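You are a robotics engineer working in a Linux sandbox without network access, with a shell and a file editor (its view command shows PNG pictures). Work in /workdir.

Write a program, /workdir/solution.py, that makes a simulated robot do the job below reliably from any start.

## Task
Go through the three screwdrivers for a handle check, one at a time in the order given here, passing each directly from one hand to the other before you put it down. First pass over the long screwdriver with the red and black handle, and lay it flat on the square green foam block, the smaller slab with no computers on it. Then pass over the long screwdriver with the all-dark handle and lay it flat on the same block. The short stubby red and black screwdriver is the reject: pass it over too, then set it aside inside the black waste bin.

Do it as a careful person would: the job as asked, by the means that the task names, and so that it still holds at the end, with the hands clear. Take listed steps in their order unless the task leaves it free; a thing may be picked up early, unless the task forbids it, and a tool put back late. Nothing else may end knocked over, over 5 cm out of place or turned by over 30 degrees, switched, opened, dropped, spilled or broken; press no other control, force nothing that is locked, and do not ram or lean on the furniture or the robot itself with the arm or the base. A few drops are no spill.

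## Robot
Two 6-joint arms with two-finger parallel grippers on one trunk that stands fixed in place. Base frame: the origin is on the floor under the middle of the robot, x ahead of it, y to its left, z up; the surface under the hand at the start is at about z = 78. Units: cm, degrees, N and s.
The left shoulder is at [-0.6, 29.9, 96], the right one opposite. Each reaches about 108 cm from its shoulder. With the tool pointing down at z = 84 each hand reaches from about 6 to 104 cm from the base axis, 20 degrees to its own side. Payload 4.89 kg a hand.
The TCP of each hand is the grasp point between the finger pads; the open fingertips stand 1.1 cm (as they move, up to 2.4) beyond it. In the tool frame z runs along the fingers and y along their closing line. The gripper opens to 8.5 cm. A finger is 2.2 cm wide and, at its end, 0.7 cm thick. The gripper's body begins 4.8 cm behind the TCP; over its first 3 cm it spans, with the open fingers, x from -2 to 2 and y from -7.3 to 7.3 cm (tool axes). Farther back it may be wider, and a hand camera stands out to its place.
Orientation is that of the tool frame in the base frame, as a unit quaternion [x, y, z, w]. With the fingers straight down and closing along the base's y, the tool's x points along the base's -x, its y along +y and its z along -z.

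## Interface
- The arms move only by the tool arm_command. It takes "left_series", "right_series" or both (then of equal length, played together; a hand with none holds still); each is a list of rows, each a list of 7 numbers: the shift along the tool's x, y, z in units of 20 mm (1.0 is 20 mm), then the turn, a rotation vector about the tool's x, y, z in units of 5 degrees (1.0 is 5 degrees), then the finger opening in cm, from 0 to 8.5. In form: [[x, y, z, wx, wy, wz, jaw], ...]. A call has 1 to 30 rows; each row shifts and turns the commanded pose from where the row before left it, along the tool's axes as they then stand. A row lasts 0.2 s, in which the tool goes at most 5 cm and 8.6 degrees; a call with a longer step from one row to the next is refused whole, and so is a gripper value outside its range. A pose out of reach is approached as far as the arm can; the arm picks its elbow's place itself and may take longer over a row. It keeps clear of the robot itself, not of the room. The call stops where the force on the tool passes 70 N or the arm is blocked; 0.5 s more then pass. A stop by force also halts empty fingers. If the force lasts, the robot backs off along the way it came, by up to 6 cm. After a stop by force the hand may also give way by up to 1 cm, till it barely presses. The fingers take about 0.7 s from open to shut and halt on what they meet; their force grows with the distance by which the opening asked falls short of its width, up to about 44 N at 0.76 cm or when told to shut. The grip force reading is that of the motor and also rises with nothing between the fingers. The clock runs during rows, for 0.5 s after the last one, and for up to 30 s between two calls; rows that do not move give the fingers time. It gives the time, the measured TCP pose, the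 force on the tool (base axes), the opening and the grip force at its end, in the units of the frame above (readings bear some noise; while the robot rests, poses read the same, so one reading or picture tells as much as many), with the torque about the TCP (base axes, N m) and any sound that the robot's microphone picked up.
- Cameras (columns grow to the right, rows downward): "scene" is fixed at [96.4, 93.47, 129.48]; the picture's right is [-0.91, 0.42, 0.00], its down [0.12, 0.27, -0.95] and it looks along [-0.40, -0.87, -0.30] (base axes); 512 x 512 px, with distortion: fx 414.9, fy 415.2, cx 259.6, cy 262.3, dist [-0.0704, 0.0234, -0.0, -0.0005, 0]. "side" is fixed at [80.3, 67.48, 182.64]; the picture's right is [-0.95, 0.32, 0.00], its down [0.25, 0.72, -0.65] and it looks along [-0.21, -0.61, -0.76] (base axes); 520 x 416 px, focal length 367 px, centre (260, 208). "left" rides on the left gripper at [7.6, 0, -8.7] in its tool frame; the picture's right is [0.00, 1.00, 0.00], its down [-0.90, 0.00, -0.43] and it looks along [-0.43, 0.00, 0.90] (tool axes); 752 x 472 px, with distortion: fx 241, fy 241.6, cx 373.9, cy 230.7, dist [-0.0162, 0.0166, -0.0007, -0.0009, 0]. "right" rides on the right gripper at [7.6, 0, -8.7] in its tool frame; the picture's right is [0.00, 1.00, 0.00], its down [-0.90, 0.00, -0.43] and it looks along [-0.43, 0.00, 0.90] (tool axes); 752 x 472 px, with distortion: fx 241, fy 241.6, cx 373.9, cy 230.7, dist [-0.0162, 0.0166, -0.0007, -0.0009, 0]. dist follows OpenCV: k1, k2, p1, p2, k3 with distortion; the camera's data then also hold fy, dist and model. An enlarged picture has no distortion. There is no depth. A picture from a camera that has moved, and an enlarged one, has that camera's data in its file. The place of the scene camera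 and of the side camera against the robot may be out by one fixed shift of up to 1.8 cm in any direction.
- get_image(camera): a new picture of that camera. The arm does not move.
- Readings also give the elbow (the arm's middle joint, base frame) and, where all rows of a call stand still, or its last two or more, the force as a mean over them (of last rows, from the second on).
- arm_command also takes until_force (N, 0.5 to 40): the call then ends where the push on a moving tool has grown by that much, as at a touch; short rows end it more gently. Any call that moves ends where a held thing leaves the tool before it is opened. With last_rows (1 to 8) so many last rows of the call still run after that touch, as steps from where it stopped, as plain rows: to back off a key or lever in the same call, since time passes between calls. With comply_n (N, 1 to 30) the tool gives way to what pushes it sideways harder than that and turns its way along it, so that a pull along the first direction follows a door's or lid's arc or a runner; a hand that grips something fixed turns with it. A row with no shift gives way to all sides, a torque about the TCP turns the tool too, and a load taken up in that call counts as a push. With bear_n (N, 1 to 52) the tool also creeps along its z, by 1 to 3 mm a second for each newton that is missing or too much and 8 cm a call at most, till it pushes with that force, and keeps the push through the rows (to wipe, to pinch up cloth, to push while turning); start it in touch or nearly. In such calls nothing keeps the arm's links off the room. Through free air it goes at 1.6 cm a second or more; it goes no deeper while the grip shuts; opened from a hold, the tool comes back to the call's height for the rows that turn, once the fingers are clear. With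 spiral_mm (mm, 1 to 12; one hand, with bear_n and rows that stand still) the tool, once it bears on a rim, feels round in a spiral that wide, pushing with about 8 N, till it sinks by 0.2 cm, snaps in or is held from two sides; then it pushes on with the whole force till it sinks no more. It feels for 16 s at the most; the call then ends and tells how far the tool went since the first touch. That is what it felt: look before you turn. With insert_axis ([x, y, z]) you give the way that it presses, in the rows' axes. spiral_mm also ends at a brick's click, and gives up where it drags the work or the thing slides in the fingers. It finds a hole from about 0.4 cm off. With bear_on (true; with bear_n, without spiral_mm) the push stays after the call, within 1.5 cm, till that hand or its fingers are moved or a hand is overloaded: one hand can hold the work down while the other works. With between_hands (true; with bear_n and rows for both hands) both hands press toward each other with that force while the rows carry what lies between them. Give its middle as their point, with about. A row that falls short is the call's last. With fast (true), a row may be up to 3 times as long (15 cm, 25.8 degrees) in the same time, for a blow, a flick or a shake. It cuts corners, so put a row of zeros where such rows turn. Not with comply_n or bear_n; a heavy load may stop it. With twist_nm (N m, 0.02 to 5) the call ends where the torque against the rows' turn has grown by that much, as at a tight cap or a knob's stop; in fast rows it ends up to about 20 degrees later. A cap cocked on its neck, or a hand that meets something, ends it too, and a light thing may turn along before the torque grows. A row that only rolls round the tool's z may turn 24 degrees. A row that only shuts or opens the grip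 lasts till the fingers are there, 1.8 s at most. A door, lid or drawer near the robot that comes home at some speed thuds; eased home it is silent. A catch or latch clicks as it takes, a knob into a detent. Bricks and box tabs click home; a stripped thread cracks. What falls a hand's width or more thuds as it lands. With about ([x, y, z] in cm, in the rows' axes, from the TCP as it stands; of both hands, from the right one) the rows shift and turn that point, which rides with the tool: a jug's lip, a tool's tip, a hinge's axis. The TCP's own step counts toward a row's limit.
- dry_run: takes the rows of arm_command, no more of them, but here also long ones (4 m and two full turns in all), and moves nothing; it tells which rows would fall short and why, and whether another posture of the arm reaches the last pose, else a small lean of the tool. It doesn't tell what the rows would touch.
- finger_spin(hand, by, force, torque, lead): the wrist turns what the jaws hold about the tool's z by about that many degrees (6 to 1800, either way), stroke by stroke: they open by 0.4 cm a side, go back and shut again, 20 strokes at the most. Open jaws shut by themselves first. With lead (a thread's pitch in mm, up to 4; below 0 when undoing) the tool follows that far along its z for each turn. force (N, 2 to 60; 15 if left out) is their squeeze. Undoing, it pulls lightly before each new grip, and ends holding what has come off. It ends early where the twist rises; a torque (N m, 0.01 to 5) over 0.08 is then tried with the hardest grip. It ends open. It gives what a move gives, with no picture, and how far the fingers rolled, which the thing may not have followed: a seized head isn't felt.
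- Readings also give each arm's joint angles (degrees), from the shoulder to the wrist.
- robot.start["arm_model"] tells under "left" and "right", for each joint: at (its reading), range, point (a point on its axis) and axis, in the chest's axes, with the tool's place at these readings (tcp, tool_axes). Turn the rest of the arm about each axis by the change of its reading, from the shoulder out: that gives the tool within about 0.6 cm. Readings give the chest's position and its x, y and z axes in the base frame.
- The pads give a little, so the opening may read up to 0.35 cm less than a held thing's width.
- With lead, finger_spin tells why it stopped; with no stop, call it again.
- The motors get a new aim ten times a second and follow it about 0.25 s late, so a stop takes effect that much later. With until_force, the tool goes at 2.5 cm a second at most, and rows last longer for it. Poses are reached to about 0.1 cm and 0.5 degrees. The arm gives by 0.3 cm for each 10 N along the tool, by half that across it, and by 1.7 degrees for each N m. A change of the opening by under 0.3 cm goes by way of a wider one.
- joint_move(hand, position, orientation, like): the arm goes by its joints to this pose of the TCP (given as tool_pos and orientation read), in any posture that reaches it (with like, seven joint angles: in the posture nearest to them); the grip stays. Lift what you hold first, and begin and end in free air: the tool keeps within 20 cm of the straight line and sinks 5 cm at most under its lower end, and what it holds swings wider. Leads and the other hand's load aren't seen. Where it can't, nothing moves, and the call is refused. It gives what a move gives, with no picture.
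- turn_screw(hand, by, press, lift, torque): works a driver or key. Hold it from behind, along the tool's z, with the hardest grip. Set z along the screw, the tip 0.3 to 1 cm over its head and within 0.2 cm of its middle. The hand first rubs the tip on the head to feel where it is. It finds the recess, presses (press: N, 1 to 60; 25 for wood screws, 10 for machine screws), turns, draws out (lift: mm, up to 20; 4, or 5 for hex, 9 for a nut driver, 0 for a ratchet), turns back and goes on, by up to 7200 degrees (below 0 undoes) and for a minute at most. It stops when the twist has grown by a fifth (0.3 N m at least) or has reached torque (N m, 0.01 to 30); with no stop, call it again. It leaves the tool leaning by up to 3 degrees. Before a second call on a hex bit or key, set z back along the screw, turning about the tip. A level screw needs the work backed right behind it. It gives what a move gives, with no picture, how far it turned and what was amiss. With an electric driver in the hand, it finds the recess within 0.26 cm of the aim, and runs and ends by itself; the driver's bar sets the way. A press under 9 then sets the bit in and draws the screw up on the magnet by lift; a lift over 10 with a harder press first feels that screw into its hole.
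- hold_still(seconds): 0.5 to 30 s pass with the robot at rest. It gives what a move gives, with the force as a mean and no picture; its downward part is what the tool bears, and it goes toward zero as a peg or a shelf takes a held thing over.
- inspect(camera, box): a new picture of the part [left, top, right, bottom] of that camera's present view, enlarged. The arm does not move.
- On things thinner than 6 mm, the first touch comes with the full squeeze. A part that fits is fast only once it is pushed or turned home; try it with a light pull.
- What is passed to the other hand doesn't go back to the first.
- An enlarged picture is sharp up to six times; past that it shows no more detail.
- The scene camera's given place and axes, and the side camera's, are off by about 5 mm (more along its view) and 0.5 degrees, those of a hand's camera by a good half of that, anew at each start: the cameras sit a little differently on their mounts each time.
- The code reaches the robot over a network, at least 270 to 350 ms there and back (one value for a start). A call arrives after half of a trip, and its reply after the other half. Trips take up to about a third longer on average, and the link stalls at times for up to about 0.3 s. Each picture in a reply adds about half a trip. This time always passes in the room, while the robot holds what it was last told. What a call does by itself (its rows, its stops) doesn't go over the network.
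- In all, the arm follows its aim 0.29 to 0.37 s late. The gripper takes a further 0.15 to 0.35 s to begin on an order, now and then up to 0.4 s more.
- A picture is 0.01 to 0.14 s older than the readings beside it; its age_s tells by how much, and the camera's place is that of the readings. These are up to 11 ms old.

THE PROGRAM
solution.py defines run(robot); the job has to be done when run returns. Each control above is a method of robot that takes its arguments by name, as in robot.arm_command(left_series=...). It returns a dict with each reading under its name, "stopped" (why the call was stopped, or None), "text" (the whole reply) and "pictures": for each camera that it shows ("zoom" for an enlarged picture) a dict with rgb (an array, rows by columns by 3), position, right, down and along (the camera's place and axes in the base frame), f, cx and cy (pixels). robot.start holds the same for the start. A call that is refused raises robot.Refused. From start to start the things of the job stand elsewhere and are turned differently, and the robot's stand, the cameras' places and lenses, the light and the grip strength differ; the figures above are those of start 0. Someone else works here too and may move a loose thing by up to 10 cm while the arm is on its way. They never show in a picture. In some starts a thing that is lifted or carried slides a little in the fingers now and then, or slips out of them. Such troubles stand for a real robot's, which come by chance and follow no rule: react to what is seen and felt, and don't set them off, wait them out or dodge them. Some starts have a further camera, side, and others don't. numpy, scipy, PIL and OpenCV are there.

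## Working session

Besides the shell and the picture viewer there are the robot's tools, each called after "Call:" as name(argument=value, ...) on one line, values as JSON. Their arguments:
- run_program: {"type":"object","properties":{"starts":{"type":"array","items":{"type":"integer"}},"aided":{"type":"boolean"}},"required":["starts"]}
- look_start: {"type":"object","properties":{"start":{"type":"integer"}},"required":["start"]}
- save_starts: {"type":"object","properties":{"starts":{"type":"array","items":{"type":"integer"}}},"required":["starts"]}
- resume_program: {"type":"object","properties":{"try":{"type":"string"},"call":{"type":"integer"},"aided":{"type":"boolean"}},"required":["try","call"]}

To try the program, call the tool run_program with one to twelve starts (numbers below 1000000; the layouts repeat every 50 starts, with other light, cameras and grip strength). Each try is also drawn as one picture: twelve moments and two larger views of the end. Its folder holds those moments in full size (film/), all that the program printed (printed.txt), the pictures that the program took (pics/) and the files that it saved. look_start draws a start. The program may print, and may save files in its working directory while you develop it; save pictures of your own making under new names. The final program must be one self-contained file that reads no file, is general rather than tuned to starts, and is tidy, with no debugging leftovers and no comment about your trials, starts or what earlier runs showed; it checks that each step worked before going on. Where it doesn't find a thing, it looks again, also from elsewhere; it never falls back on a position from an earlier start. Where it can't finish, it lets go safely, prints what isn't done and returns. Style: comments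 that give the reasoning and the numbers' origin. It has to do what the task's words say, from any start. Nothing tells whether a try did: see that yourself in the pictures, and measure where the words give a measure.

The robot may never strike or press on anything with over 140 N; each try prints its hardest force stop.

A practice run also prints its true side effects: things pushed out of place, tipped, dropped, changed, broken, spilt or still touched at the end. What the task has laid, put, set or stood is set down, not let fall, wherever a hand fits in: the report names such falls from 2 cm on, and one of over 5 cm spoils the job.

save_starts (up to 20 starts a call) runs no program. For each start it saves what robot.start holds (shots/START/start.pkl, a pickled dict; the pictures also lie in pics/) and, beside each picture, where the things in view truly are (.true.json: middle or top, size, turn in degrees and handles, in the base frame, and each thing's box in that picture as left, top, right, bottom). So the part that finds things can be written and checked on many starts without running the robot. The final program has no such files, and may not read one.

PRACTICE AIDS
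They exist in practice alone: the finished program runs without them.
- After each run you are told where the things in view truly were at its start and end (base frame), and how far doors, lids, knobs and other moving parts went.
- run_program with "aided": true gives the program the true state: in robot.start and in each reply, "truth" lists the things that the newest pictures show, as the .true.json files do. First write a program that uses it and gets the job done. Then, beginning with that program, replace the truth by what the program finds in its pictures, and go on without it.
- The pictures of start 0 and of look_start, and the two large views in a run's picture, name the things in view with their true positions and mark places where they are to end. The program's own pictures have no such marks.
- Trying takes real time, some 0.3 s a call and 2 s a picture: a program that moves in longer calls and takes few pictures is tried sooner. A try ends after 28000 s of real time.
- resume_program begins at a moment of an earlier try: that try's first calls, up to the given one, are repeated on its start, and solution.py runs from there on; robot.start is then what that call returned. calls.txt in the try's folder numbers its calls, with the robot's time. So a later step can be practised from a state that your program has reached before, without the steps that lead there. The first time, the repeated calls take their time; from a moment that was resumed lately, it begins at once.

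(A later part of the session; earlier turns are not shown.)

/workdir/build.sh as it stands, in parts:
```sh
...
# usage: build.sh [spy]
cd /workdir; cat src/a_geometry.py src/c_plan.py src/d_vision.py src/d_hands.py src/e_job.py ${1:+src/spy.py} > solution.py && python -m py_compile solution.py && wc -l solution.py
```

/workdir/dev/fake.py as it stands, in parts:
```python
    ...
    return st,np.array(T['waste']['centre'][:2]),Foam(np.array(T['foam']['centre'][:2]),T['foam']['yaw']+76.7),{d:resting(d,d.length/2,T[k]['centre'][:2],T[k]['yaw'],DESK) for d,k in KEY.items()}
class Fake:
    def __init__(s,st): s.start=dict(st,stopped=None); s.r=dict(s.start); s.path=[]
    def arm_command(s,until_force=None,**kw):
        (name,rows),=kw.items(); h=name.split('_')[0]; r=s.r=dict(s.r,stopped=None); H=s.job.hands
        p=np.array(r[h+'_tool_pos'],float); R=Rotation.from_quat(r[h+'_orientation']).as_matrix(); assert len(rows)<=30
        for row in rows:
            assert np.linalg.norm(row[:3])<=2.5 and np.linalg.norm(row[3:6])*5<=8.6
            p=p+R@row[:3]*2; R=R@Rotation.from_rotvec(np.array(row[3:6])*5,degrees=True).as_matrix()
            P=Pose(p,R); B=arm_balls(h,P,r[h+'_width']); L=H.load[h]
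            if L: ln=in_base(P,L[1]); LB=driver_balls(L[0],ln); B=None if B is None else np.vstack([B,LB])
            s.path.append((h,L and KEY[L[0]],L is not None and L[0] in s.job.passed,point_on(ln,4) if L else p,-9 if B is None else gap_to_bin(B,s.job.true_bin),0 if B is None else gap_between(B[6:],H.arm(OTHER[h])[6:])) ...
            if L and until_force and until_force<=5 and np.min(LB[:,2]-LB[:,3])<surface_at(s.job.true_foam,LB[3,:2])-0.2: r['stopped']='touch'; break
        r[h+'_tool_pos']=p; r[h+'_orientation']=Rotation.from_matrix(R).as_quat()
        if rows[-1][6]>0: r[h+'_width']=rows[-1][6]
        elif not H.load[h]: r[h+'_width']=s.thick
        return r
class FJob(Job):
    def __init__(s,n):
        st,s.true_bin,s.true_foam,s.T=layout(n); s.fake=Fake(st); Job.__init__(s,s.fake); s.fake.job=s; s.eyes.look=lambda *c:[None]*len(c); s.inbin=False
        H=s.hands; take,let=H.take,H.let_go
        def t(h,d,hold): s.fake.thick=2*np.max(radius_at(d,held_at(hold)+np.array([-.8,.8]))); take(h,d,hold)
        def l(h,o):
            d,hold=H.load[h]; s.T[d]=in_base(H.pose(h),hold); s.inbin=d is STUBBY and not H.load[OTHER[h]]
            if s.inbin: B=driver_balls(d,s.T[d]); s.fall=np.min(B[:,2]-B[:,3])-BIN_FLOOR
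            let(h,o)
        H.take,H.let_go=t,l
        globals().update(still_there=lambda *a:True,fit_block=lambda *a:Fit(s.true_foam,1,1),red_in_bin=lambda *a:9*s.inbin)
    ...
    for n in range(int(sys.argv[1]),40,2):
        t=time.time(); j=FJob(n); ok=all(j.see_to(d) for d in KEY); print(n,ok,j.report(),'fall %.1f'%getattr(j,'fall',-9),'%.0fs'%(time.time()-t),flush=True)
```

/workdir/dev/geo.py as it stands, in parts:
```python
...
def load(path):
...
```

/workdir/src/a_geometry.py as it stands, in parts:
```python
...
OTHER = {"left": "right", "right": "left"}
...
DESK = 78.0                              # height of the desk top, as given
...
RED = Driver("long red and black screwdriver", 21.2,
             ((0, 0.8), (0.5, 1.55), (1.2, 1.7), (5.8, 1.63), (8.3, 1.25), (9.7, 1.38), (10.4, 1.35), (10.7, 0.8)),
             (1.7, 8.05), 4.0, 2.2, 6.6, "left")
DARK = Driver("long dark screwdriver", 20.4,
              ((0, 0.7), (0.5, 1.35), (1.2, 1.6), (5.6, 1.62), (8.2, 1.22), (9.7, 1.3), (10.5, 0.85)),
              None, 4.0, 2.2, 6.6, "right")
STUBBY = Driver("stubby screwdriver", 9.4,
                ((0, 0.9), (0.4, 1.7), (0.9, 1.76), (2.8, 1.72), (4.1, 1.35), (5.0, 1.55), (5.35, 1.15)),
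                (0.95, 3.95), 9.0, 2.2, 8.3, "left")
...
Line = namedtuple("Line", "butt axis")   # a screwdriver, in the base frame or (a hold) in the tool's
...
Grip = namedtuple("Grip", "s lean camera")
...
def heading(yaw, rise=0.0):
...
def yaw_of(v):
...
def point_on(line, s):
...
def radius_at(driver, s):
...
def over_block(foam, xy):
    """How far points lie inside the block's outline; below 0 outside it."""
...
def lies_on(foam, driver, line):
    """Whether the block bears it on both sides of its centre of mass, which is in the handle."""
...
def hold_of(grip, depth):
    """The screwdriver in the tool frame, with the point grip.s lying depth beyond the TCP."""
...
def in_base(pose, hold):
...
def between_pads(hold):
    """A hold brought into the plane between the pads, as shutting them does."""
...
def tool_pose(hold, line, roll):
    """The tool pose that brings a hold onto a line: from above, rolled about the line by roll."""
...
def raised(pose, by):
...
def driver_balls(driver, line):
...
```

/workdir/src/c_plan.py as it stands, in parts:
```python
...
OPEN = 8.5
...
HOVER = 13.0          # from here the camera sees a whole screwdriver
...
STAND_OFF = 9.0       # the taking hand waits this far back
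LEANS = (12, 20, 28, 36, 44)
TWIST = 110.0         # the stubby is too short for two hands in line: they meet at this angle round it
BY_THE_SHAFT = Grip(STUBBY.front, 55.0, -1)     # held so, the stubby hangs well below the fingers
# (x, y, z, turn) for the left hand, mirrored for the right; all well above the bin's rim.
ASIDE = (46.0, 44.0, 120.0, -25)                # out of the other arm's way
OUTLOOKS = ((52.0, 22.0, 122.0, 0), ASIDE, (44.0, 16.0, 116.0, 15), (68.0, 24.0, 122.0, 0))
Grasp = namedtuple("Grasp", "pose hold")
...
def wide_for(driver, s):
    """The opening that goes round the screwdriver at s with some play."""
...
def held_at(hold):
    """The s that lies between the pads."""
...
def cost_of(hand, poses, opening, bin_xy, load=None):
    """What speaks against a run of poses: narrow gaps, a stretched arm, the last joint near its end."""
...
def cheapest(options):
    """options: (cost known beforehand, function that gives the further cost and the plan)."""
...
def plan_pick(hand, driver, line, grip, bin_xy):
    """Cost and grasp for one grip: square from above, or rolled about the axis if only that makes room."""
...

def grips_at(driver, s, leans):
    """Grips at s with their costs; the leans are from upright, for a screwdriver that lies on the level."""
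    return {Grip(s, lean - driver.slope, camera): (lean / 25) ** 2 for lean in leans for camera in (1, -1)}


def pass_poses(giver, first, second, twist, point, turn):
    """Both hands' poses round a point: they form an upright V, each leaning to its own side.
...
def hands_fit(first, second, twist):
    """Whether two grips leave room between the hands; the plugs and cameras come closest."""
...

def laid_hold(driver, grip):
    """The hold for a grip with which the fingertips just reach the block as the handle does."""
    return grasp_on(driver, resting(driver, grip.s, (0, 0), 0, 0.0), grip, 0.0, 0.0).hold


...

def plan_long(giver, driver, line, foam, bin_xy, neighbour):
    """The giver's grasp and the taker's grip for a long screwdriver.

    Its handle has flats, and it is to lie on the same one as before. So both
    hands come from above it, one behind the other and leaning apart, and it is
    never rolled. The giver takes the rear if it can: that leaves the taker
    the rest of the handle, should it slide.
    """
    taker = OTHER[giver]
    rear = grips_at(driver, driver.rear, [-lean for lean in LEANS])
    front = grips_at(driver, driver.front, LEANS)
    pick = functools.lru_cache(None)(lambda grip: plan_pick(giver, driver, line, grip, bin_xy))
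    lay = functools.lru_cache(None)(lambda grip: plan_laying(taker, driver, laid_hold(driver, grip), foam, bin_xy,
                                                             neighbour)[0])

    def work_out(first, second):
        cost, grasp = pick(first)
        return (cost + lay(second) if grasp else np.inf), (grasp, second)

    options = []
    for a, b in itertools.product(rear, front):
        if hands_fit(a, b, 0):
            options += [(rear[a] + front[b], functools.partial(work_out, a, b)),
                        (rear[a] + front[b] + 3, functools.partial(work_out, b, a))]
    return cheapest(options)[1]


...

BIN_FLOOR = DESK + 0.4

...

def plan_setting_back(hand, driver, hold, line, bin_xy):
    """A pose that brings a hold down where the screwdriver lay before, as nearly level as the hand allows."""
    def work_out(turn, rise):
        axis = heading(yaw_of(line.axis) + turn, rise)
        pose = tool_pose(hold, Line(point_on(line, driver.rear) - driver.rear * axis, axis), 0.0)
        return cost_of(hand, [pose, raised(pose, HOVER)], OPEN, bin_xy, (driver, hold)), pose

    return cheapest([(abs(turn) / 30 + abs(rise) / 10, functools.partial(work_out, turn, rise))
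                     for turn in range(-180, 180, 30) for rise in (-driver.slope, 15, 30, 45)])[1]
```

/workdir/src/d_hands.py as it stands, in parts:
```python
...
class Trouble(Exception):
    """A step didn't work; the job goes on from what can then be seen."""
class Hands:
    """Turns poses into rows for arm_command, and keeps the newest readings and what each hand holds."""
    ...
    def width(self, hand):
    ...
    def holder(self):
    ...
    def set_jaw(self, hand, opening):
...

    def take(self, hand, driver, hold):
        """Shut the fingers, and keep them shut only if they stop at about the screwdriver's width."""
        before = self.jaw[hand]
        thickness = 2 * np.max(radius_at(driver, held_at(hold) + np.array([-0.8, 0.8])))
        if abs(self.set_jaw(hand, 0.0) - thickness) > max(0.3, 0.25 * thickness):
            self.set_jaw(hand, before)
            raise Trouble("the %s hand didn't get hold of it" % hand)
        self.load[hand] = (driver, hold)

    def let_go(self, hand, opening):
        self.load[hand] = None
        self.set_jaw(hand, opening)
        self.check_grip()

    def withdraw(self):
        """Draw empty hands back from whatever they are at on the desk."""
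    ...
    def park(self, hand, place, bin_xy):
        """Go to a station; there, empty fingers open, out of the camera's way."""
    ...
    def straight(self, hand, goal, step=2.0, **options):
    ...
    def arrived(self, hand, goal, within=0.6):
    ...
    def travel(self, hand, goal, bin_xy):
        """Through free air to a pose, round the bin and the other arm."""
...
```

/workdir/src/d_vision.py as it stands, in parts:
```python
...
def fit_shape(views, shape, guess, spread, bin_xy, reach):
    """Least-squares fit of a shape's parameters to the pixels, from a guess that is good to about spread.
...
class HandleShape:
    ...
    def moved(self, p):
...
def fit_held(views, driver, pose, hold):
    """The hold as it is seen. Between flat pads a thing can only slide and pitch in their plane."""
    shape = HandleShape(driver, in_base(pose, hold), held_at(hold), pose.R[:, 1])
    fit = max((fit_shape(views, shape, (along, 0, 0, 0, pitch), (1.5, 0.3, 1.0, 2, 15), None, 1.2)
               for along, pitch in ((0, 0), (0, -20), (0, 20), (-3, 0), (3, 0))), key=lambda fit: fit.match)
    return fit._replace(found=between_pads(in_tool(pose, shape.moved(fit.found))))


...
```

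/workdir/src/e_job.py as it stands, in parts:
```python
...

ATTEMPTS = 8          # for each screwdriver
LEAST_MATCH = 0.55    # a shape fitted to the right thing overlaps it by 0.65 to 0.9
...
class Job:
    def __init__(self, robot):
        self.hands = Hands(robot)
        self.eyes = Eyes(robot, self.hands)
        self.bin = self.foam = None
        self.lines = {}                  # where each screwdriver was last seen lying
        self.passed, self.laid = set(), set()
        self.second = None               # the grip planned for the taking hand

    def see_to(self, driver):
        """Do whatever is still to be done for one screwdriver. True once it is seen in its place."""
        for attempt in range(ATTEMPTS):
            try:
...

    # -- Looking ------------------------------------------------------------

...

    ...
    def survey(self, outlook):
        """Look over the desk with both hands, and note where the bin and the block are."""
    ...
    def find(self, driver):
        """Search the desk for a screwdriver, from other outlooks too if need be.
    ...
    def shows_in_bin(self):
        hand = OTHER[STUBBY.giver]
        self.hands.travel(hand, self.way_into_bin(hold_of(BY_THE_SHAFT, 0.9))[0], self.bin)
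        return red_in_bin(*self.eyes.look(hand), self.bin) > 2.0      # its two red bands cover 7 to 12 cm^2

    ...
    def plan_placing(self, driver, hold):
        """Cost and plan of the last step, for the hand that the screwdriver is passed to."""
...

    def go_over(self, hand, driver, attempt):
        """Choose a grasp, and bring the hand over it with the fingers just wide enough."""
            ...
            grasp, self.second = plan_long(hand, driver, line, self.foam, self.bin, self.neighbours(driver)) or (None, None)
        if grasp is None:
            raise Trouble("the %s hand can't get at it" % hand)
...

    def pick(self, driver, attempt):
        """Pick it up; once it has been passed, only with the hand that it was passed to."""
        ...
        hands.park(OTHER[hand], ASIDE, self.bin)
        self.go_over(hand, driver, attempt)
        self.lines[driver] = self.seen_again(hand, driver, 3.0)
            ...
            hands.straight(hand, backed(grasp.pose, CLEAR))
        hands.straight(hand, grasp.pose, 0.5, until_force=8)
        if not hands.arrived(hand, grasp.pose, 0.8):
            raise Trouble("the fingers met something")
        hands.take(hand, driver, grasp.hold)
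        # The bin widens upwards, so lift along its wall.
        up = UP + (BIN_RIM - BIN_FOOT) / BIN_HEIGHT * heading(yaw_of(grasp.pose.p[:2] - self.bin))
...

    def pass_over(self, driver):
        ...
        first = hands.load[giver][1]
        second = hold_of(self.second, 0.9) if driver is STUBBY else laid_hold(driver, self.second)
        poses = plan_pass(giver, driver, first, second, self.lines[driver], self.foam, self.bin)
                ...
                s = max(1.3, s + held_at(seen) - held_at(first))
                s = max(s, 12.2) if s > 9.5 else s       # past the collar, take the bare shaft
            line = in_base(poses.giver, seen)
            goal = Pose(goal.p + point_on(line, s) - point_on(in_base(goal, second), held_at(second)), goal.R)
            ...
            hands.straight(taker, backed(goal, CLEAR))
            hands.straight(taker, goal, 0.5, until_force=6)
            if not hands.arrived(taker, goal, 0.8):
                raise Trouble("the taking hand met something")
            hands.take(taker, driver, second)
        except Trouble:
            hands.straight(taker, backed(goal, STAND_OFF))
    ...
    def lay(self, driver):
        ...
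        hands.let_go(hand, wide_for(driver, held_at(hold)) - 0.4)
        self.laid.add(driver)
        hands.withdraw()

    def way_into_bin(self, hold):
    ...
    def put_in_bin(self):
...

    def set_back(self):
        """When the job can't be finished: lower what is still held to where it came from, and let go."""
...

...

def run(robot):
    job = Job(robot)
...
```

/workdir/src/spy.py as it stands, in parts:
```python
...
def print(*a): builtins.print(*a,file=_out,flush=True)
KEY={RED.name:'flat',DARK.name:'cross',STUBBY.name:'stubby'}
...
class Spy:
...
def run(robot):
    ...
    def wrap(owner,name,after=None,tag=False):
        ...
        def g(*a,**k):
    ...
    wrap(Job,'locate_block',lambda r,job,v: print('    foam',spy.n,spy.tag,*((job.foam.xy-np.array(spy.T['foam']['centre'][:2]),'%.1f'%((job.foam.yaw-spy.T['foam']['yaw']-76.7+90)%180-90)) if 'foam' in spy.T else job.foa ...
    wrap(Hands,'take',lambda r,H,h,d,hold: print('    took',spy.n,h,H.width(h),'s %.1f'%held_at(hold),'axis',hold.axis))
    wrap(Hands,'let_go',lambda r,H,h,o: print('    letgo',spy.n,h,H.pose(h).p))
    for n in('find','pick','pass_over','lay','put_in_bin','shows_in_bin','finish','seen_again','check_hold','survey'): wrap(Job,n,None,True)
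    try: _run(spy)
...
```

```bash
cd /workdir; ls runs/013_start53/pics/*zoom*.png runs/013_start50/pics/*zoom*.png runs/013_start52/pics/*zoom*.png | sed 's/.*013_//' | tr '\n' ' '; python - <<'E'
from PIL import Image, ImageDraw
import glob
fs=sorted(glob.glob('runs/013_start53/pics/*zoom*.png'))[:3]+sorted(glob.glob('runs/013_start52/pics/*zoom*.png'))[1:2]+['runs/012_start83/pics/006_zoom.png','runs/012_start83/pics/032_zoom.png']+sorted(glob.glob('runs/013_start50/pics/*zoom*.png'))[3:6]
im=Image.new('RGB',(1500,1200))
for i,f in enumerate(fs):
    a=Image.open(f); w,h=a.size; print(a.size); a=a.crop((w*.2,h*.25,w*.8,h*.73)).resize((500,400)); ImageDraw.Draw(a).text((3,3),f[9:],fill='yellow'); im.paste(a,(500*(i%3),400*(i//3)))
im.save('dev/m.png')
E
```

```text
start50/pics/009_zoom.png start50/pics/039_zoom.png start50/pics/090_zoom.png start50/pics/095_zoom.png start50/pics/173_zoom.png start50/pics/217_zoom.png start52/pics/009_zoom.png start52/pics/079_zoom.png start52/pics/126_zoom.png start52/pics/130_zoom.png start52/pics/173_zoom.png start52/pics/217_zoom.png start53/pics/009_zoom.png start53/pics/097_zoom.png start53/pics/143_zoom.png start53/pics/148_zoom.png start53/pics/173_zoom.png start53/pics/216_zoom.png (752, 472)
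(752, 472)
(752, 472)
(752, 472)
(752, 472)
(752, 472)
(752, 472)
(752, 472)
(752, 472)
```

View /workdir/dev/m.png

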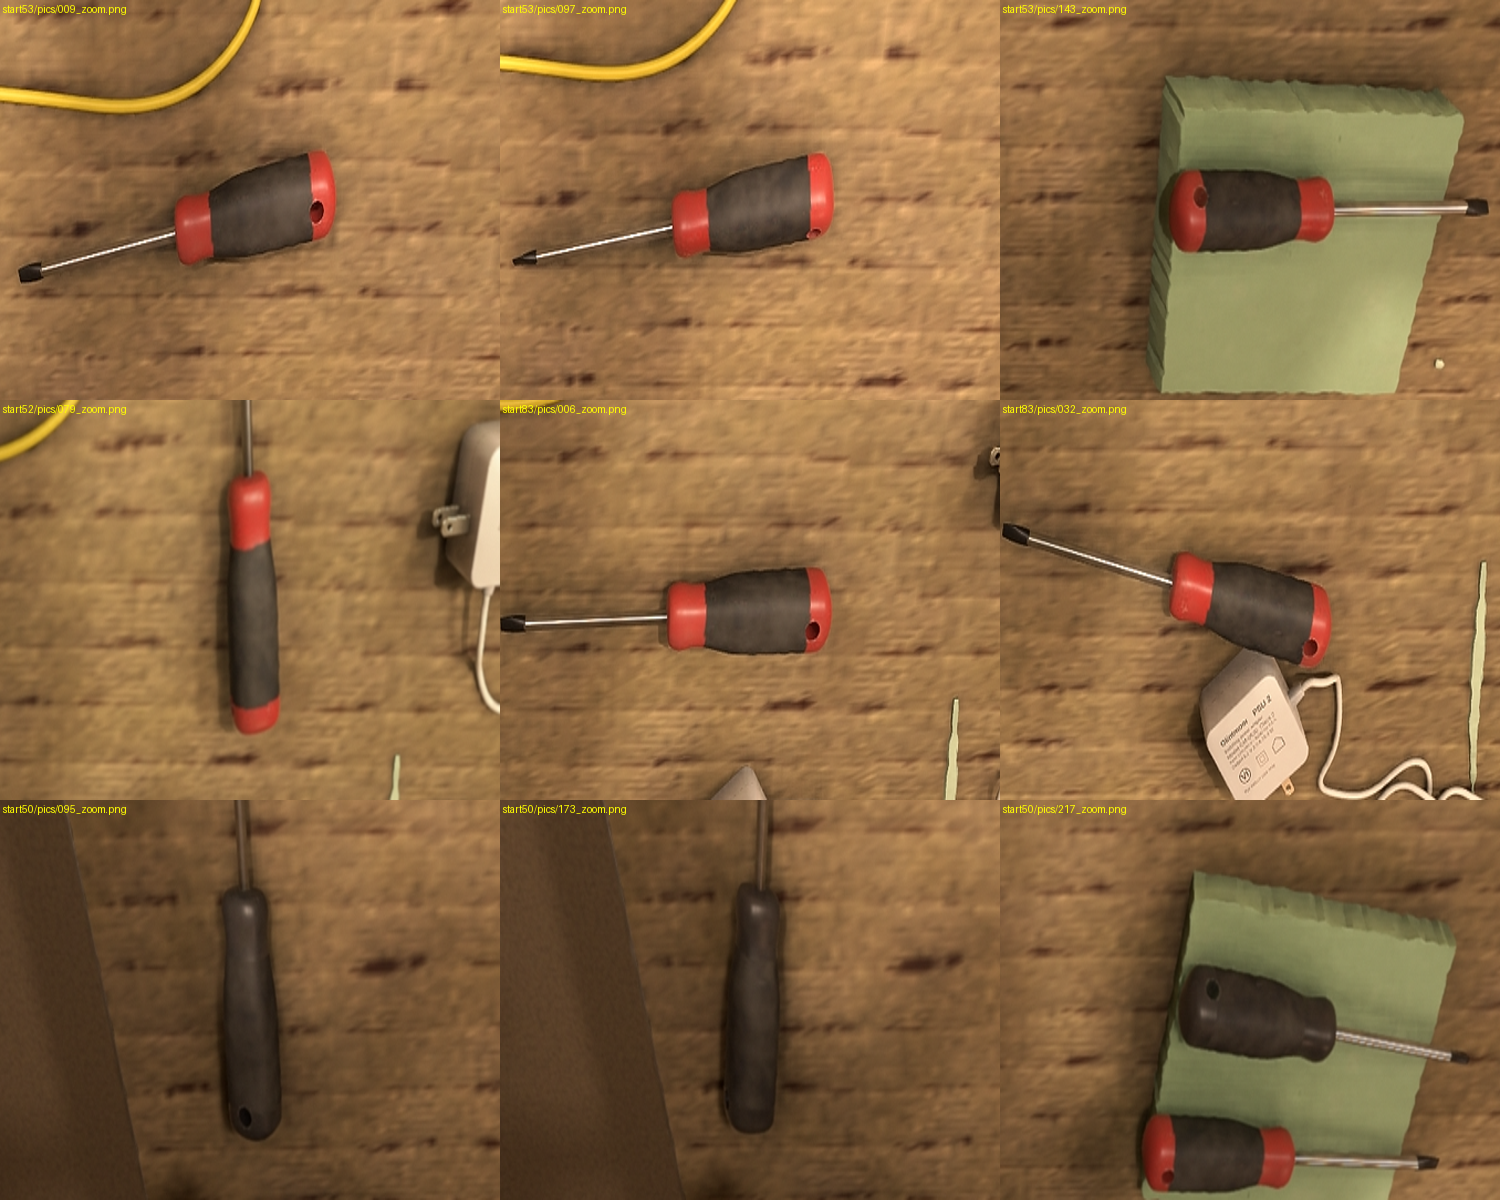

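```bash
cd /workdir; python - <<'E'
p='src/d_vision.py'; s=open(p).read()
old=s[s.index('    fit = max((fit_shape(views, shape, (along'):s.index('    return fit._replace(found=between_pads(')]
s=s.replace(old,'    fit = fit_shape(views, shape, np.zeros(5), (1.5, 0.3, 0.8, 2, 10), None, 1.2)\n')
open(p,'w').write(s)

p='src/c_plan.py'; s=open(p).read()
s=s.replace('''BY_THE_SHAFT = Grip(STUBBY.front, 55.0, -1)     # held so, the stubby hangs well below the fingers
''','''# Held in one of these ways, the stubby hangs well below the fingers, and reaches the bin's floor.
BY_THE_SHAFT, BY_THE_BUTT = Grip(STUBBY.front, 55.0, -1), Grip(STUBBY.rear, -55.0, 1)
''')
s=s.replace("LEANS = (12, 20, 28, 36, 44)\n","")
s=s.replace('''def grips_at(driver, s, leans):
    """Grips at s with their costs; the leans are from upright, for a screwdriver that lies on the level."""
    return {Grip(s, lean - driver.slope, camera): (lean / 25) ** 2 for lean in leans for camera in (1, -1)}


''','')
s=s.replace('''def laid_hold(driver, grip):
    """The hold for a grip with which the fingertips just reach the block as the handle does."""
    return''','''def placing_hold(driver, grip):
    """The hold to put it down with: on the block, the fingertips are to reach the foam just as the handle does."""
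    if driver is STUBBY:
        return hold_of(grip, 0.9)
    return''')
s=s.replace("laid_hold(","placing_hold(")
old=s[s.index("def plan_long("):s.index("BIN_FLOOR = DESK")]
new='''def grip_choices(driver, passed):
    """(cost, grip to pick it up with, grip to put it down with).

    For a long screwdriver both hands come from above, one behind the other and
    leaning apart. The giver takes the rear if it can: that leaves the taker the
    rest of the handle, should it slide. The bare shaft is the last resort, for
    when something lies against the handle.
    """
    def grips(s, leans, cost=0.0):       # the leans are from upright, as it lies
        return [(cost + (lean / 25) ** 2, Grip(s, lean - driver.slope, camera)) for lean in leans for camera in (1, -1)]

    end, apart, either_way = driver.profile[-1][0], np.array([12, 20, 28, 36, 44]), (0, -12, 12, -24, 24, -36, 36)
    shaft = grips(end + 2.0, (0, 12, 20), 12.0)      # leaning further, only a corner of the pads would reach it
    if passed:
        choices = grips(0.5 * end, either_way) + grips(0.25 * end, either_way, 1.0) + shaft
        return [(cost, grip, grip) for cost, grip in choices]
    if driver is STUBBY:
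        ways = [(grips(driver.rear, either_way), [(0, BY_THE_SHAFT)]), (shaft, [(0, BY_THE_BUTT)])]
    else:
        rear, front = grips(driver.rear, -apart), grips(driver.front, apart)
        ways = [(rear, front), (grips(driver.front, apart, 3.0), rear), (shaft, rear)]
    return [(a + b, first, second) for firsts, seconds in ways for a, first in firsts for b, second in seconds
            if hands_fit(first, second, TWIST if driver is STUBBY else 0)]


'''
s=s.replace(old,new)
old=s[s.index("def plan_setting_back("):]
new='''def plan_setting_down(hand, driver, hold, line, foam, bin_xy):
    """A pose that brings a hold down, as nearly level as the hand allows: where it lay, else before the block."""
    def work_out(xy, turn, rise):
        axis = heading(yaw_of(line.axis) + turn, rise)
        goal = Line(np.append(xy, DESK + 2.0) - driver.rear * axis, axis)
        if np.max(over_block(foam, driver_balls(driver, goal)[:, :2])) > -3.5:
            return np.inf, None
        pose = tool_pose(hold, goal, 0.0)
        return cost_of(hand, [pose, raised(pose, HOVER)], OPEN, bin_xy, (driver, hold)), pose

    places = [point_on(line, driver.rear)[:2]] + [(60.0, y) for y in (0, -10, 10, 20)]
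    return cheapest([(2 * rank + abs(turn) / 30 + abs(rise) / 10, functools.partial(work_out, xy, turn, rise))
                     for rank, xy in enumerate(places) for turn in range(-180, 180, 30)
                     for rise in (-driver.slope, 15, 30, 45)])[1]
'''
s=s.replace(old,new)
open(p,'w').write(s)

p='src/e_job.py'; s=open(p).read()
s=s.replace("ATTEMPTS = 8 ","ATTEMPTS = 12")
s=s.replace('''        self.second = None               # the grip planned for the taking hand
''','''        self.second = None               # the grip planned for the taking hand
        self.crowded = []                # points at which a grasp has failed
        self.mishaps = (Trouble, robot.Refused)
''')
old=s[s.index("        for attempt in range(ATTEMPTS):"):s.index("    # -- Looking")]
new='''        setbacks = 0                     # since it was picked up
        for _ in range(ATTEMPTS):
            try:
                self.hands.withdraw()
                if self.hands.holder() is None:
                    if driver is STUBBY and driver in self.passed and self.shows_in_bin():
                        return True
                    self.find(driver)
                    if driver in self.laid and lies_on(self.foam, driver, self.lines[driver]):
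                        return True
                    self.laid.discard(driver)
                    self.pick(driver)
                    setbacks = 0
                elif setbacks < 3:
                    self.survey(OUTLOOKS[0])
                else:                    # it won't work with this hold, so begin again with a fresh one
                    self.set_down()
                    continue
                if driver not in self.passed:
                    self.pass_over(driver)
                if driver is STUBBY:
                    self.put_in_bin()
                else:
                    self.lay(driver)
            except self.mishaps as trouble:
                print("%s: %s" % (driver.name, trouble))
                setbacks += 1
        return False

'''
s=s.replace(old,new)
s=s.replace("self.way_into_bin(hold_of(BY_THE_SHAFT, 0.9))","self.way_into_bin(placing_hold(STUBBY, BY_THE_SHAFT))")
old=s[s.index("    def go_over("):s.index("        if grasp is None:")]
new='''    def go_over(self, hand, driver):
        """Choose a grasp with which the rest can be done, and bring the hand over it, just wide enough open."""
        line = self.lines[driver]
        picking = functools.lru_cache(None)(lambda grip: plan_pick(hand, driver, line, grip, self.bin))
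        placing = functools.lru_cache(None)(lambda grip: self.plan_placing(driver, placing_hold(driver, grip))[0])

        def work_out(first, second):
            cost, grasp = picking(first)
            return (cost + placing(second) if grasp else np.inf), (grasp, second)

        def failures(grip):
            return sum(np.linalg.norm(point_on(line, grip.s) - point) < 2.0 for point in self.crowded)

        grasp, self.second = cheapest([(cost + 30 * failures(first), functools.partial(work_out, first, second))
                                       for cost, first, second in grip_choices(driver, driver in self.passed)
                                       ])[1] or (None, None)
'''
s=s.replace(old,new)
s=s.replace("def pick(self, driver, attempt)","def pick(self, driver)").replace("self.go_over(hand, driver, attempt)","self.go_over(hand, driver)")
s=s.replace('''        hands.straight(hand, grasp.pose, 0.5, until_force=8)
        if not hands.arrived(hand, grasp.pose, 0.8):
            raise Trouble("the fingers met something")
        hands.take(hand, driver, grasp.hold)
''','''        try:
            hands.grasp(hand, driver, grasp, 8)
        except Trouble:
            self.crowded.append(point_on(self.lines[driver], held_at(grasp.hold)))
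            raise
''')
s=s.replace("second = hold_of(self.second, 0.9) if driver is STUBBY else laid_hold(driver, self.second)","second = placing_hold(driver, self.second)")
s=s.replace('''                s = max(s, 12.2) if s > 9.5 else s       # past the collar, take the bare shaft
''','')
s=s.replace('''            hands.straight(taker, goal, 0.5, until_force=6)
            if not hands.arrived(taker, goal, 0.8):
                raise Trouble("the taking hand met something")
            hands.take(taker, driver, second)
''','''            hands.grasp(taker, driver, Grasp(goal, second), 6)
''')
s=s.replace('''        self.laid.add(driver)
        hands.withdraw()
''','''        self.laid.add(driver)
''')
old=s[s.index("    def set_back("):s.index("def run(robot)")]
new='''    def set_down(self):
        """Lower what is held onto the desk, and let go."""
        hands, hand = self.hands, self.hands.holder()
        driver, hold = hands.load[hand]
        pose = plan_setting_down(hand, driver, hold, self.lines[driver], self.foam, self.bin)
        try:
            hands.park(OTHER[hand], ASIDE, self.bin)
            if pose is not None:
                hands.travel(hand, raised(pose, HOVER), self.bin)
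        finally:
            if hands.load[hand] is not None:
                now = hands.pose(hand)
                hands.straight(hand, raised(now, DESK - now.p[2]), 0.4, until_force=5)
                hands.let_go(hand, wide_for(driver, held_at(hold)))

    def finish(self):
        """Leave nothing in the hands, and the hands clear of everything."""
        steps = [self.set_down] if self.hands.holder() is not None else []
        steps += [self.hands.withdraw] + [functools.partial(self.hands.park, hand, OUTLOOKS[0], self.bin) for hand in OTHER]
        for step in steps:
            try:
                step()
            except self.mishaps as trouble:
                print(trouble)


'''
s=s.replace(old,new)
open(p,'w').write(s)

p='src/d_hands.py'; s=open(p).read()
old=s[s.index("    def take("):s.index("    def let_go(")]
new='''    def grasp(self, hand, driver, grasp, force):
        """Feel the way in and shut the fingers; keep them shut only if they stop at about the screwdriver's width."""
        self.straight(hand, grasp.pose, 0.5, until_force=force)
        if not self.arrived(hand, grasp.pose, 0.8):
            raise Trouble("the %s hand met something" % hand)
        before = self.jaw[hand]
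        thickness = 2 * np.max(radius_at(driver, held_at(grasp.hold) + np.array([-0.8, 0.8])))
        if abs(self.set_jaw(hand, 0.0) - thickness) > max(0.3, 0.25 * thickness):
            self.set_jaw(hand, before)
            raise Trouble("the %s hand didn't get hold of it" % hand)
        self.load[hand] = (driver, grasp.hold)

'''
s=s.replace(old,new)
open(p,'w').write(s)

p='dev/fake.py'; s=open(p).read()
s=s.replace("take,let=H.take,H.let_go","take,let=H.grasp,H.let_go").replace("def t(h,d,hold): s.fake.thick=2*np.max(radius_at(d,held_at(hold)+np.array([-.8,.8]))); take(h,d,hold)","def t(h,d,g,f): s.fake.thick=2*np.max(radius_at(d,held_at(g.hold)+np.array([-.8,.8]))); take(h,d,g,f); s.took.append((KEY[d],round(held_at(g.hold),1),round(np.degrees(np.arcsin(-g.hold.axis[2]))),int(np.sign(g.hold.axis[0]))))").replace("H.take,H.let_go=t,l","H.grasp,H.let_go=t,l; s.took=[]").replace("class Fake:\n","class Fake:\n    Refused=ZeroDivisionError\n").replace("'%.0fs'%(time.time()-t),","'%.0fs'%(time.time()-t),*[t[1:] for t in j.took],")
open(p,'w').write(s)
p='dev/fake2.py'; s=open(p).read(); s=s.replace('laid_hold','placing_hold'); open(p,'w').write(s)
p='src/spy.py'; s=open(p).read()
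s=s.replace("wrap(Hands,'take',lambda r,H,h,d,hold: print('    took',spy.n,h,H.width(h),'s %.1f'%held_at(hold),'axis',hold.axis))","wrap(Hands,'grasp',lambda r,H,h,d,g,f: print('    took',spy.n,h,H.width(h),'s %.1f'%held_at(g.hold),'axis',g.hold.axis))")
s=s.replace("'finish','seen_again'","'finish','set_down','seen_again'")
open(p,'w').write(s)
E
./build.sh; cd dev; (timeout 560 python fake.py 0 > /tmp/f0.txt 2>&1 &) ; timeout 560 python fake.py 1 > /tmp/f1.txt 2>&1; sleep 15; sort -n /tmp/f0.txt /tmp/f1.txt | sed 's/np.float64//g; s/ [fcs][01] z[0-9]* x[0-9]*//g; s/[(),]//g'
```

```text
1492 solution.py
0 True bin 2.0 arms 2.6 fall -0.6 24s 2.1 -32 -1 6.7 24 1 6.8 24 1 2.2 -32 -1 2.2 -9 -1 8.2 55 -1
1 True bin 2.0 arms 2.6 fall -0.6 24s 2.1 -32 -1 6.7 24 1 2.0 -48 1 6.7 24 1 2.2 -9 1 8.2 55 -1
2 True bin 2.0 arms 2.6 fall -0.6 32s 2.1 -40 1 6.7 32 1 2.1 -32 -1 6.7 24 1 2.2 -9 1 8.2 55 -1
3 True bin 2.0 arms 2.6 fall -0.6 26s 2.1 -32 -1 6.7 24 1 2.1 -32 -1 6.7 24 1 2.2 -9 1 8.2 55 -1
4 True bin 2.0 arms 2.6 fall -0.6 23s 2.1 -32 -1 6.7 24 1 2.1 -32 -1 6.7 24 1 2.2 -9 -1 8.2 55 -1
5 True bin 2.0 arms 2.6 fall -0.6 26s 2.1 -48 1 6.7 24 1 2.1 -32 -1 6.7 24 1 2.2 -9 1 8.2 55 -1
6 True bin 2.0 arms 2.6 fall -0.6 27s 2.1 -32 -1 6.7 24 1 6.8 24 1 2.2 -32 -1 2.2 -9 -1 8.2 55 -1
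7 True bin 2.0 arms 2.6 fall -0.6 23s 2.1 -40 1 6.7 32 1 2.2 -24 -1 6.8 32 1 2.2 -9 1 8.2 55 -1
8 True bin 2.0 arms 2.6 fall -0.6 28s 2.1 -32 -1 6.7 24 1 2.2 -24 -1 6.8 32 1 2.2 -9 1 8.2 55 -1
9 True bin 2.0 arms 2.6 fall -0.6 30s 2.1 -32 -1 6.7 24 1 2.2 -16 -1 6.9 40 1 2.2 -9 -1 8.2 55 -1
10 True bin 2.0 arms 2.6 fall -0.6 22s 2.1 -32 -1 6.7 24 1 6.8 24 1 2.2 -32 -1 2.2 -9 1 8.2 55 -1
11 True bin 2.0 arms 2.6 fall -0.6 20s 6.8 24 1 2.3 -32 -1 2.1 -32 -1 6.7 24 1 2.2 -9 1 8.2 55 -1
12 True bin 2.0 arms 2.6 fall -0.6 28s 2.2 -24 -1 6.7 32 1 2.1 -32 -1 6.7 24 1 2.2 -9 1 8.2 55 -1
13 True bin 2.0 arms 2.6 fall -0.6 24s 2.2 -24 -1 6.7 32 1 2.1 -32 -1 6.7 24 1 2.2 -9 1 8.2 55 -1
14 True bin 2.0 arms 2.6 fall -0.6 24s 2.1 -32 -1 6.7 24 1 2.1 -32 -1 6.7 24 1 2.2 -9 1 8.2 55 -1
15 True bin 2.0 arms 2.5 fall -0.6 20s 2.1 -32 -1 6.7 24 1 6.7 16 1 2.2 -40 -1 2.2 -9 1 8.2 55 -1
16 True bin 2.0 arms 2.6 fall -0.6 18s 2.2 -24 -1 6.7 32 1 2.2 -24 -1 6.8 32 1 2.2 -9 1 8.2 55 -1
17 True bin 2.0 arms 2.6 fall -0.6 21s 2.1 -40 1 6.7 32 1 6.8 24 1 2.2 -32 -1 2.2 -9 1 8.2 55 -1
18 True bin 2.0 arms 2.6 fall -0.6 18s 2.1 -32 -1 6.7 24 1 2.1 -32 -1 6.7 24 1 2.2 -9 1 8.2 55 -1
19 True bin 2.0 arms 2.6 fall -0.6 17s 2.2 -24 -1 6.7 32 1 6.8 24 1 2.2 -32 -1 2.2 -9 1 8.2 55 -1
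20 True bin 2.0 arms 2.6 fall -0.6 16s 2.1 -32 -1 6.7 24 1 2.1 -32 -1 6.7 24 1 2.2 -9 1 8.2 55 -1
21 True bin 2.0 arms 2.6 fall -0.6 17s 2.1 -40 1 6.7 32 1 2.1 -32 -1 6.7 24 1 2.2 -9 1 8.2 55 -1
22 True bin 2.0 arms 2.6 fall -0.6 20s 2.2 -24 -1 6.7 32 1 6.8 24 1 2.2 -32 -1 2.2 -9 1 8.2 55 -1
23 True bin 2.0 arms 2.5 fall -0.6 17s 2.2 -16 -1 6.8 40 1 6.8 24 1 2.2 -32 -1 2.2 -9 -1 8.2 55 -1
24 True bin 2.0 arms 2.5 fall -0.6 19s 2.2 -16 -1 6.8 40 1 6.8 24 1 2.2 -32 -1 2.2 -9 1 8.2 55 -1
25 True bin 2.0 arms 2.6 fall -0.6 21s 2.2 -24 -1 6.7 32 1 2.1 -32 -1 6.7 24 1 2.2 -9 1 8.2 55 -1
26 True bin 2.0 arms 2.6 fall -0.6 16s 2.1 -32 -1 6.7 24 1 6.8 24 1 2.2 -32 -1 2.2 -9 1 8.2 55 -1
27 True bin 2.0 arms 2.6 fall -0.6 18s 2.1 -32 -1 6.7 24 1 2.1 -32 -1 6.7 24 1 2.2 -9 1 8.2 55 -1
28 True bin 2.0 arms 2.6 fall -0.6 19s 2.1 -32 -1 6.7 24 1 2.2 -24 -1 6.8 32 1 2.2 -9 1 8.2 55 -1
29 True bin 2.0 arms 2.6 fall -0.6 16s 2.1 -40 1 6.7 32 1 2.1 -32 -1 6.7 24 1 2.2 -9 1 8.2 55 -1
30 True bin 2.0 arms 2.6 fall -0.6 14s 2.1 -32 -1 6.7 24 1 2.1 -32 -1 6.7 24 1 2.2 -9 -1 8.2 55 -1
31 True bin 2.0 arms 2.6 fall -0.6 19s 2.1 -32 -1 6.7 24 1 2.2 -24 -1 6.8 32 1 2.2 -9 1 8.2 55 -1
32 True bin 2.0 arms 2.6 fall -0.6 22s 2.1 -32 -1 6.7 24 1 6.8 24 1 2.2 -32 -1 2.2 -9 1 8.2 55 -1
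33 True bin 2.0 arms 2.6 fall -0.6 18s 2.1 -32 -1 6.7 24 1 12.8 16 1 2.2 -16 -1 2.2 -9 1 8.2 55 -1
34 True bin 2.0 arms 2.6 fall -0.6 20s 2.1 -32 -1 6.7 24 1 2.1 -32 -1 6.7 24 1 2.2 -9 1 8.2 55 -1
35 True bin 2.0 arms 2.6 fall -0.6 24s 2.1 -32 -1 6.7 24 1 6.8 24 1 2.2 -32 -1 2.2 -9 1 8.2 55 -1
36 True bin 2.0 arms 2.6 fall -0.6 21s 2.1 -32 -1 6.7 24 1 2.1 -32 -1 6.7 24 1 2.2 -9 1 8.2 55 -1
37 True bin 2.0 arms 2.6 fall -0.6 21s 2.1 -32 -1 6.7 24 1 2.1 -32 -1 6.7 24 1 2.2 -9 1 8.2 55 -1
38 True bin 2.0 arms 2.6 fall -0.6 22s 2.1 -32 -1 6.7 24 1 2.1 -32 -1 6.7 24 1 2.2 -9 1 8.2 55 -1
39 True bin 2.0 arms 2.6 fall -0.6 20s 2.1 -40 1 6.7 32 1 2.1 -32 -1 6.7 24 1 2.2 -9 1 8.2 55 -1
```

```bash
cd /workdir; cat > src/inject.py <<'E'

# dev only: let a carried screwdriver fall at a random point, to exercise the recovery
_rng=np.random.default_rng(int(time.time()*1000)%2**31); _plan={}; _cmd=Hands.command
for _d in (RED,DARK,STUBBY):
    _ph=int(_rng.random()<0.45); _plan[_d,_ph]=_rng.uniform(6,32) if not _ph else _rng.uniform(3,16 if _d is not STUBBY else 36)
def _command(H,hand,rows,**o):
    L=H.load[hand]
    if L is None or H.load[OTHER[hand]] is not None or o: return _cmd(H,hand,rows,**o)
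    key=(L[0],int(hand!=L[0].giver))
    if key not in _plan: return _cmd(H,hand,rows,**o)
    for i,row in enumerate(rows):
        _plan[key]-=2*np.linalg.norm(row[:3])
        if _plan[key]<0:
            del _plan[key]; w=H.width(hand)
            R=[[float(v) for v in r]+[0.0 if k<i-1 else w+0.7] for k,r in enumerate(list(rows[:i+2])+[[0]*6]*2)][:30]
            H.readings=H.robot.arm_command(**{hand+'_series':R}); at=in_base(H.pose(hand),L[1])
            _cmd(H,hand,[[0]*6]*3); print('DROP',KEY[key[0].name],key[1],point_on(at,4).round(1),'yaw %.0f'%yaw_of(at.axis)); return 'dropped'
    return _cmd(H,hand,rows,**o)
Hands.command=_command
E
cat > build.sh <<'E'
#!/bin/sh
# usage: build.sh [spy [inject]]
cd /workdir; cat src/a_geometry.py src/c_plan.py src/d_vision.py src/d_hands.py src/e_job.py ${1:+src/spy.py} ${2:+src/$2.py} > solution.py && python -m py_compile solution.py && wc -l solution.py
E
cat > dev/events.sh <<'E'
#!/bin/bash
for f in "$@"; do echo "$(basename $f): $(grep -v '^    \|^end\|^All three\|the force on the tool changed\|~ moved.*put_in_bin stubby\|held thing left' $f/out.txt | sed 's/; the comm.*\[\(.*\)\] \[\(.*\)/ [\1] [\2/; s/stopped in row//; s/long red and black screwdriver/RED/; s/long dark screwdriver/DARK/; s/stubby screwdriver/STUBBY/; s/it slipped out of the/slip/; s/ *~ moved \([0-9]*\) .* \(flat\|cross\|stubby\|foam\|waste\) \[.*->/ ~\1 \2/' | cut -c1-130 | tr '\n' '|')"; done
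E
./build.sh spy inject
```

```text
1582 solution.py
```

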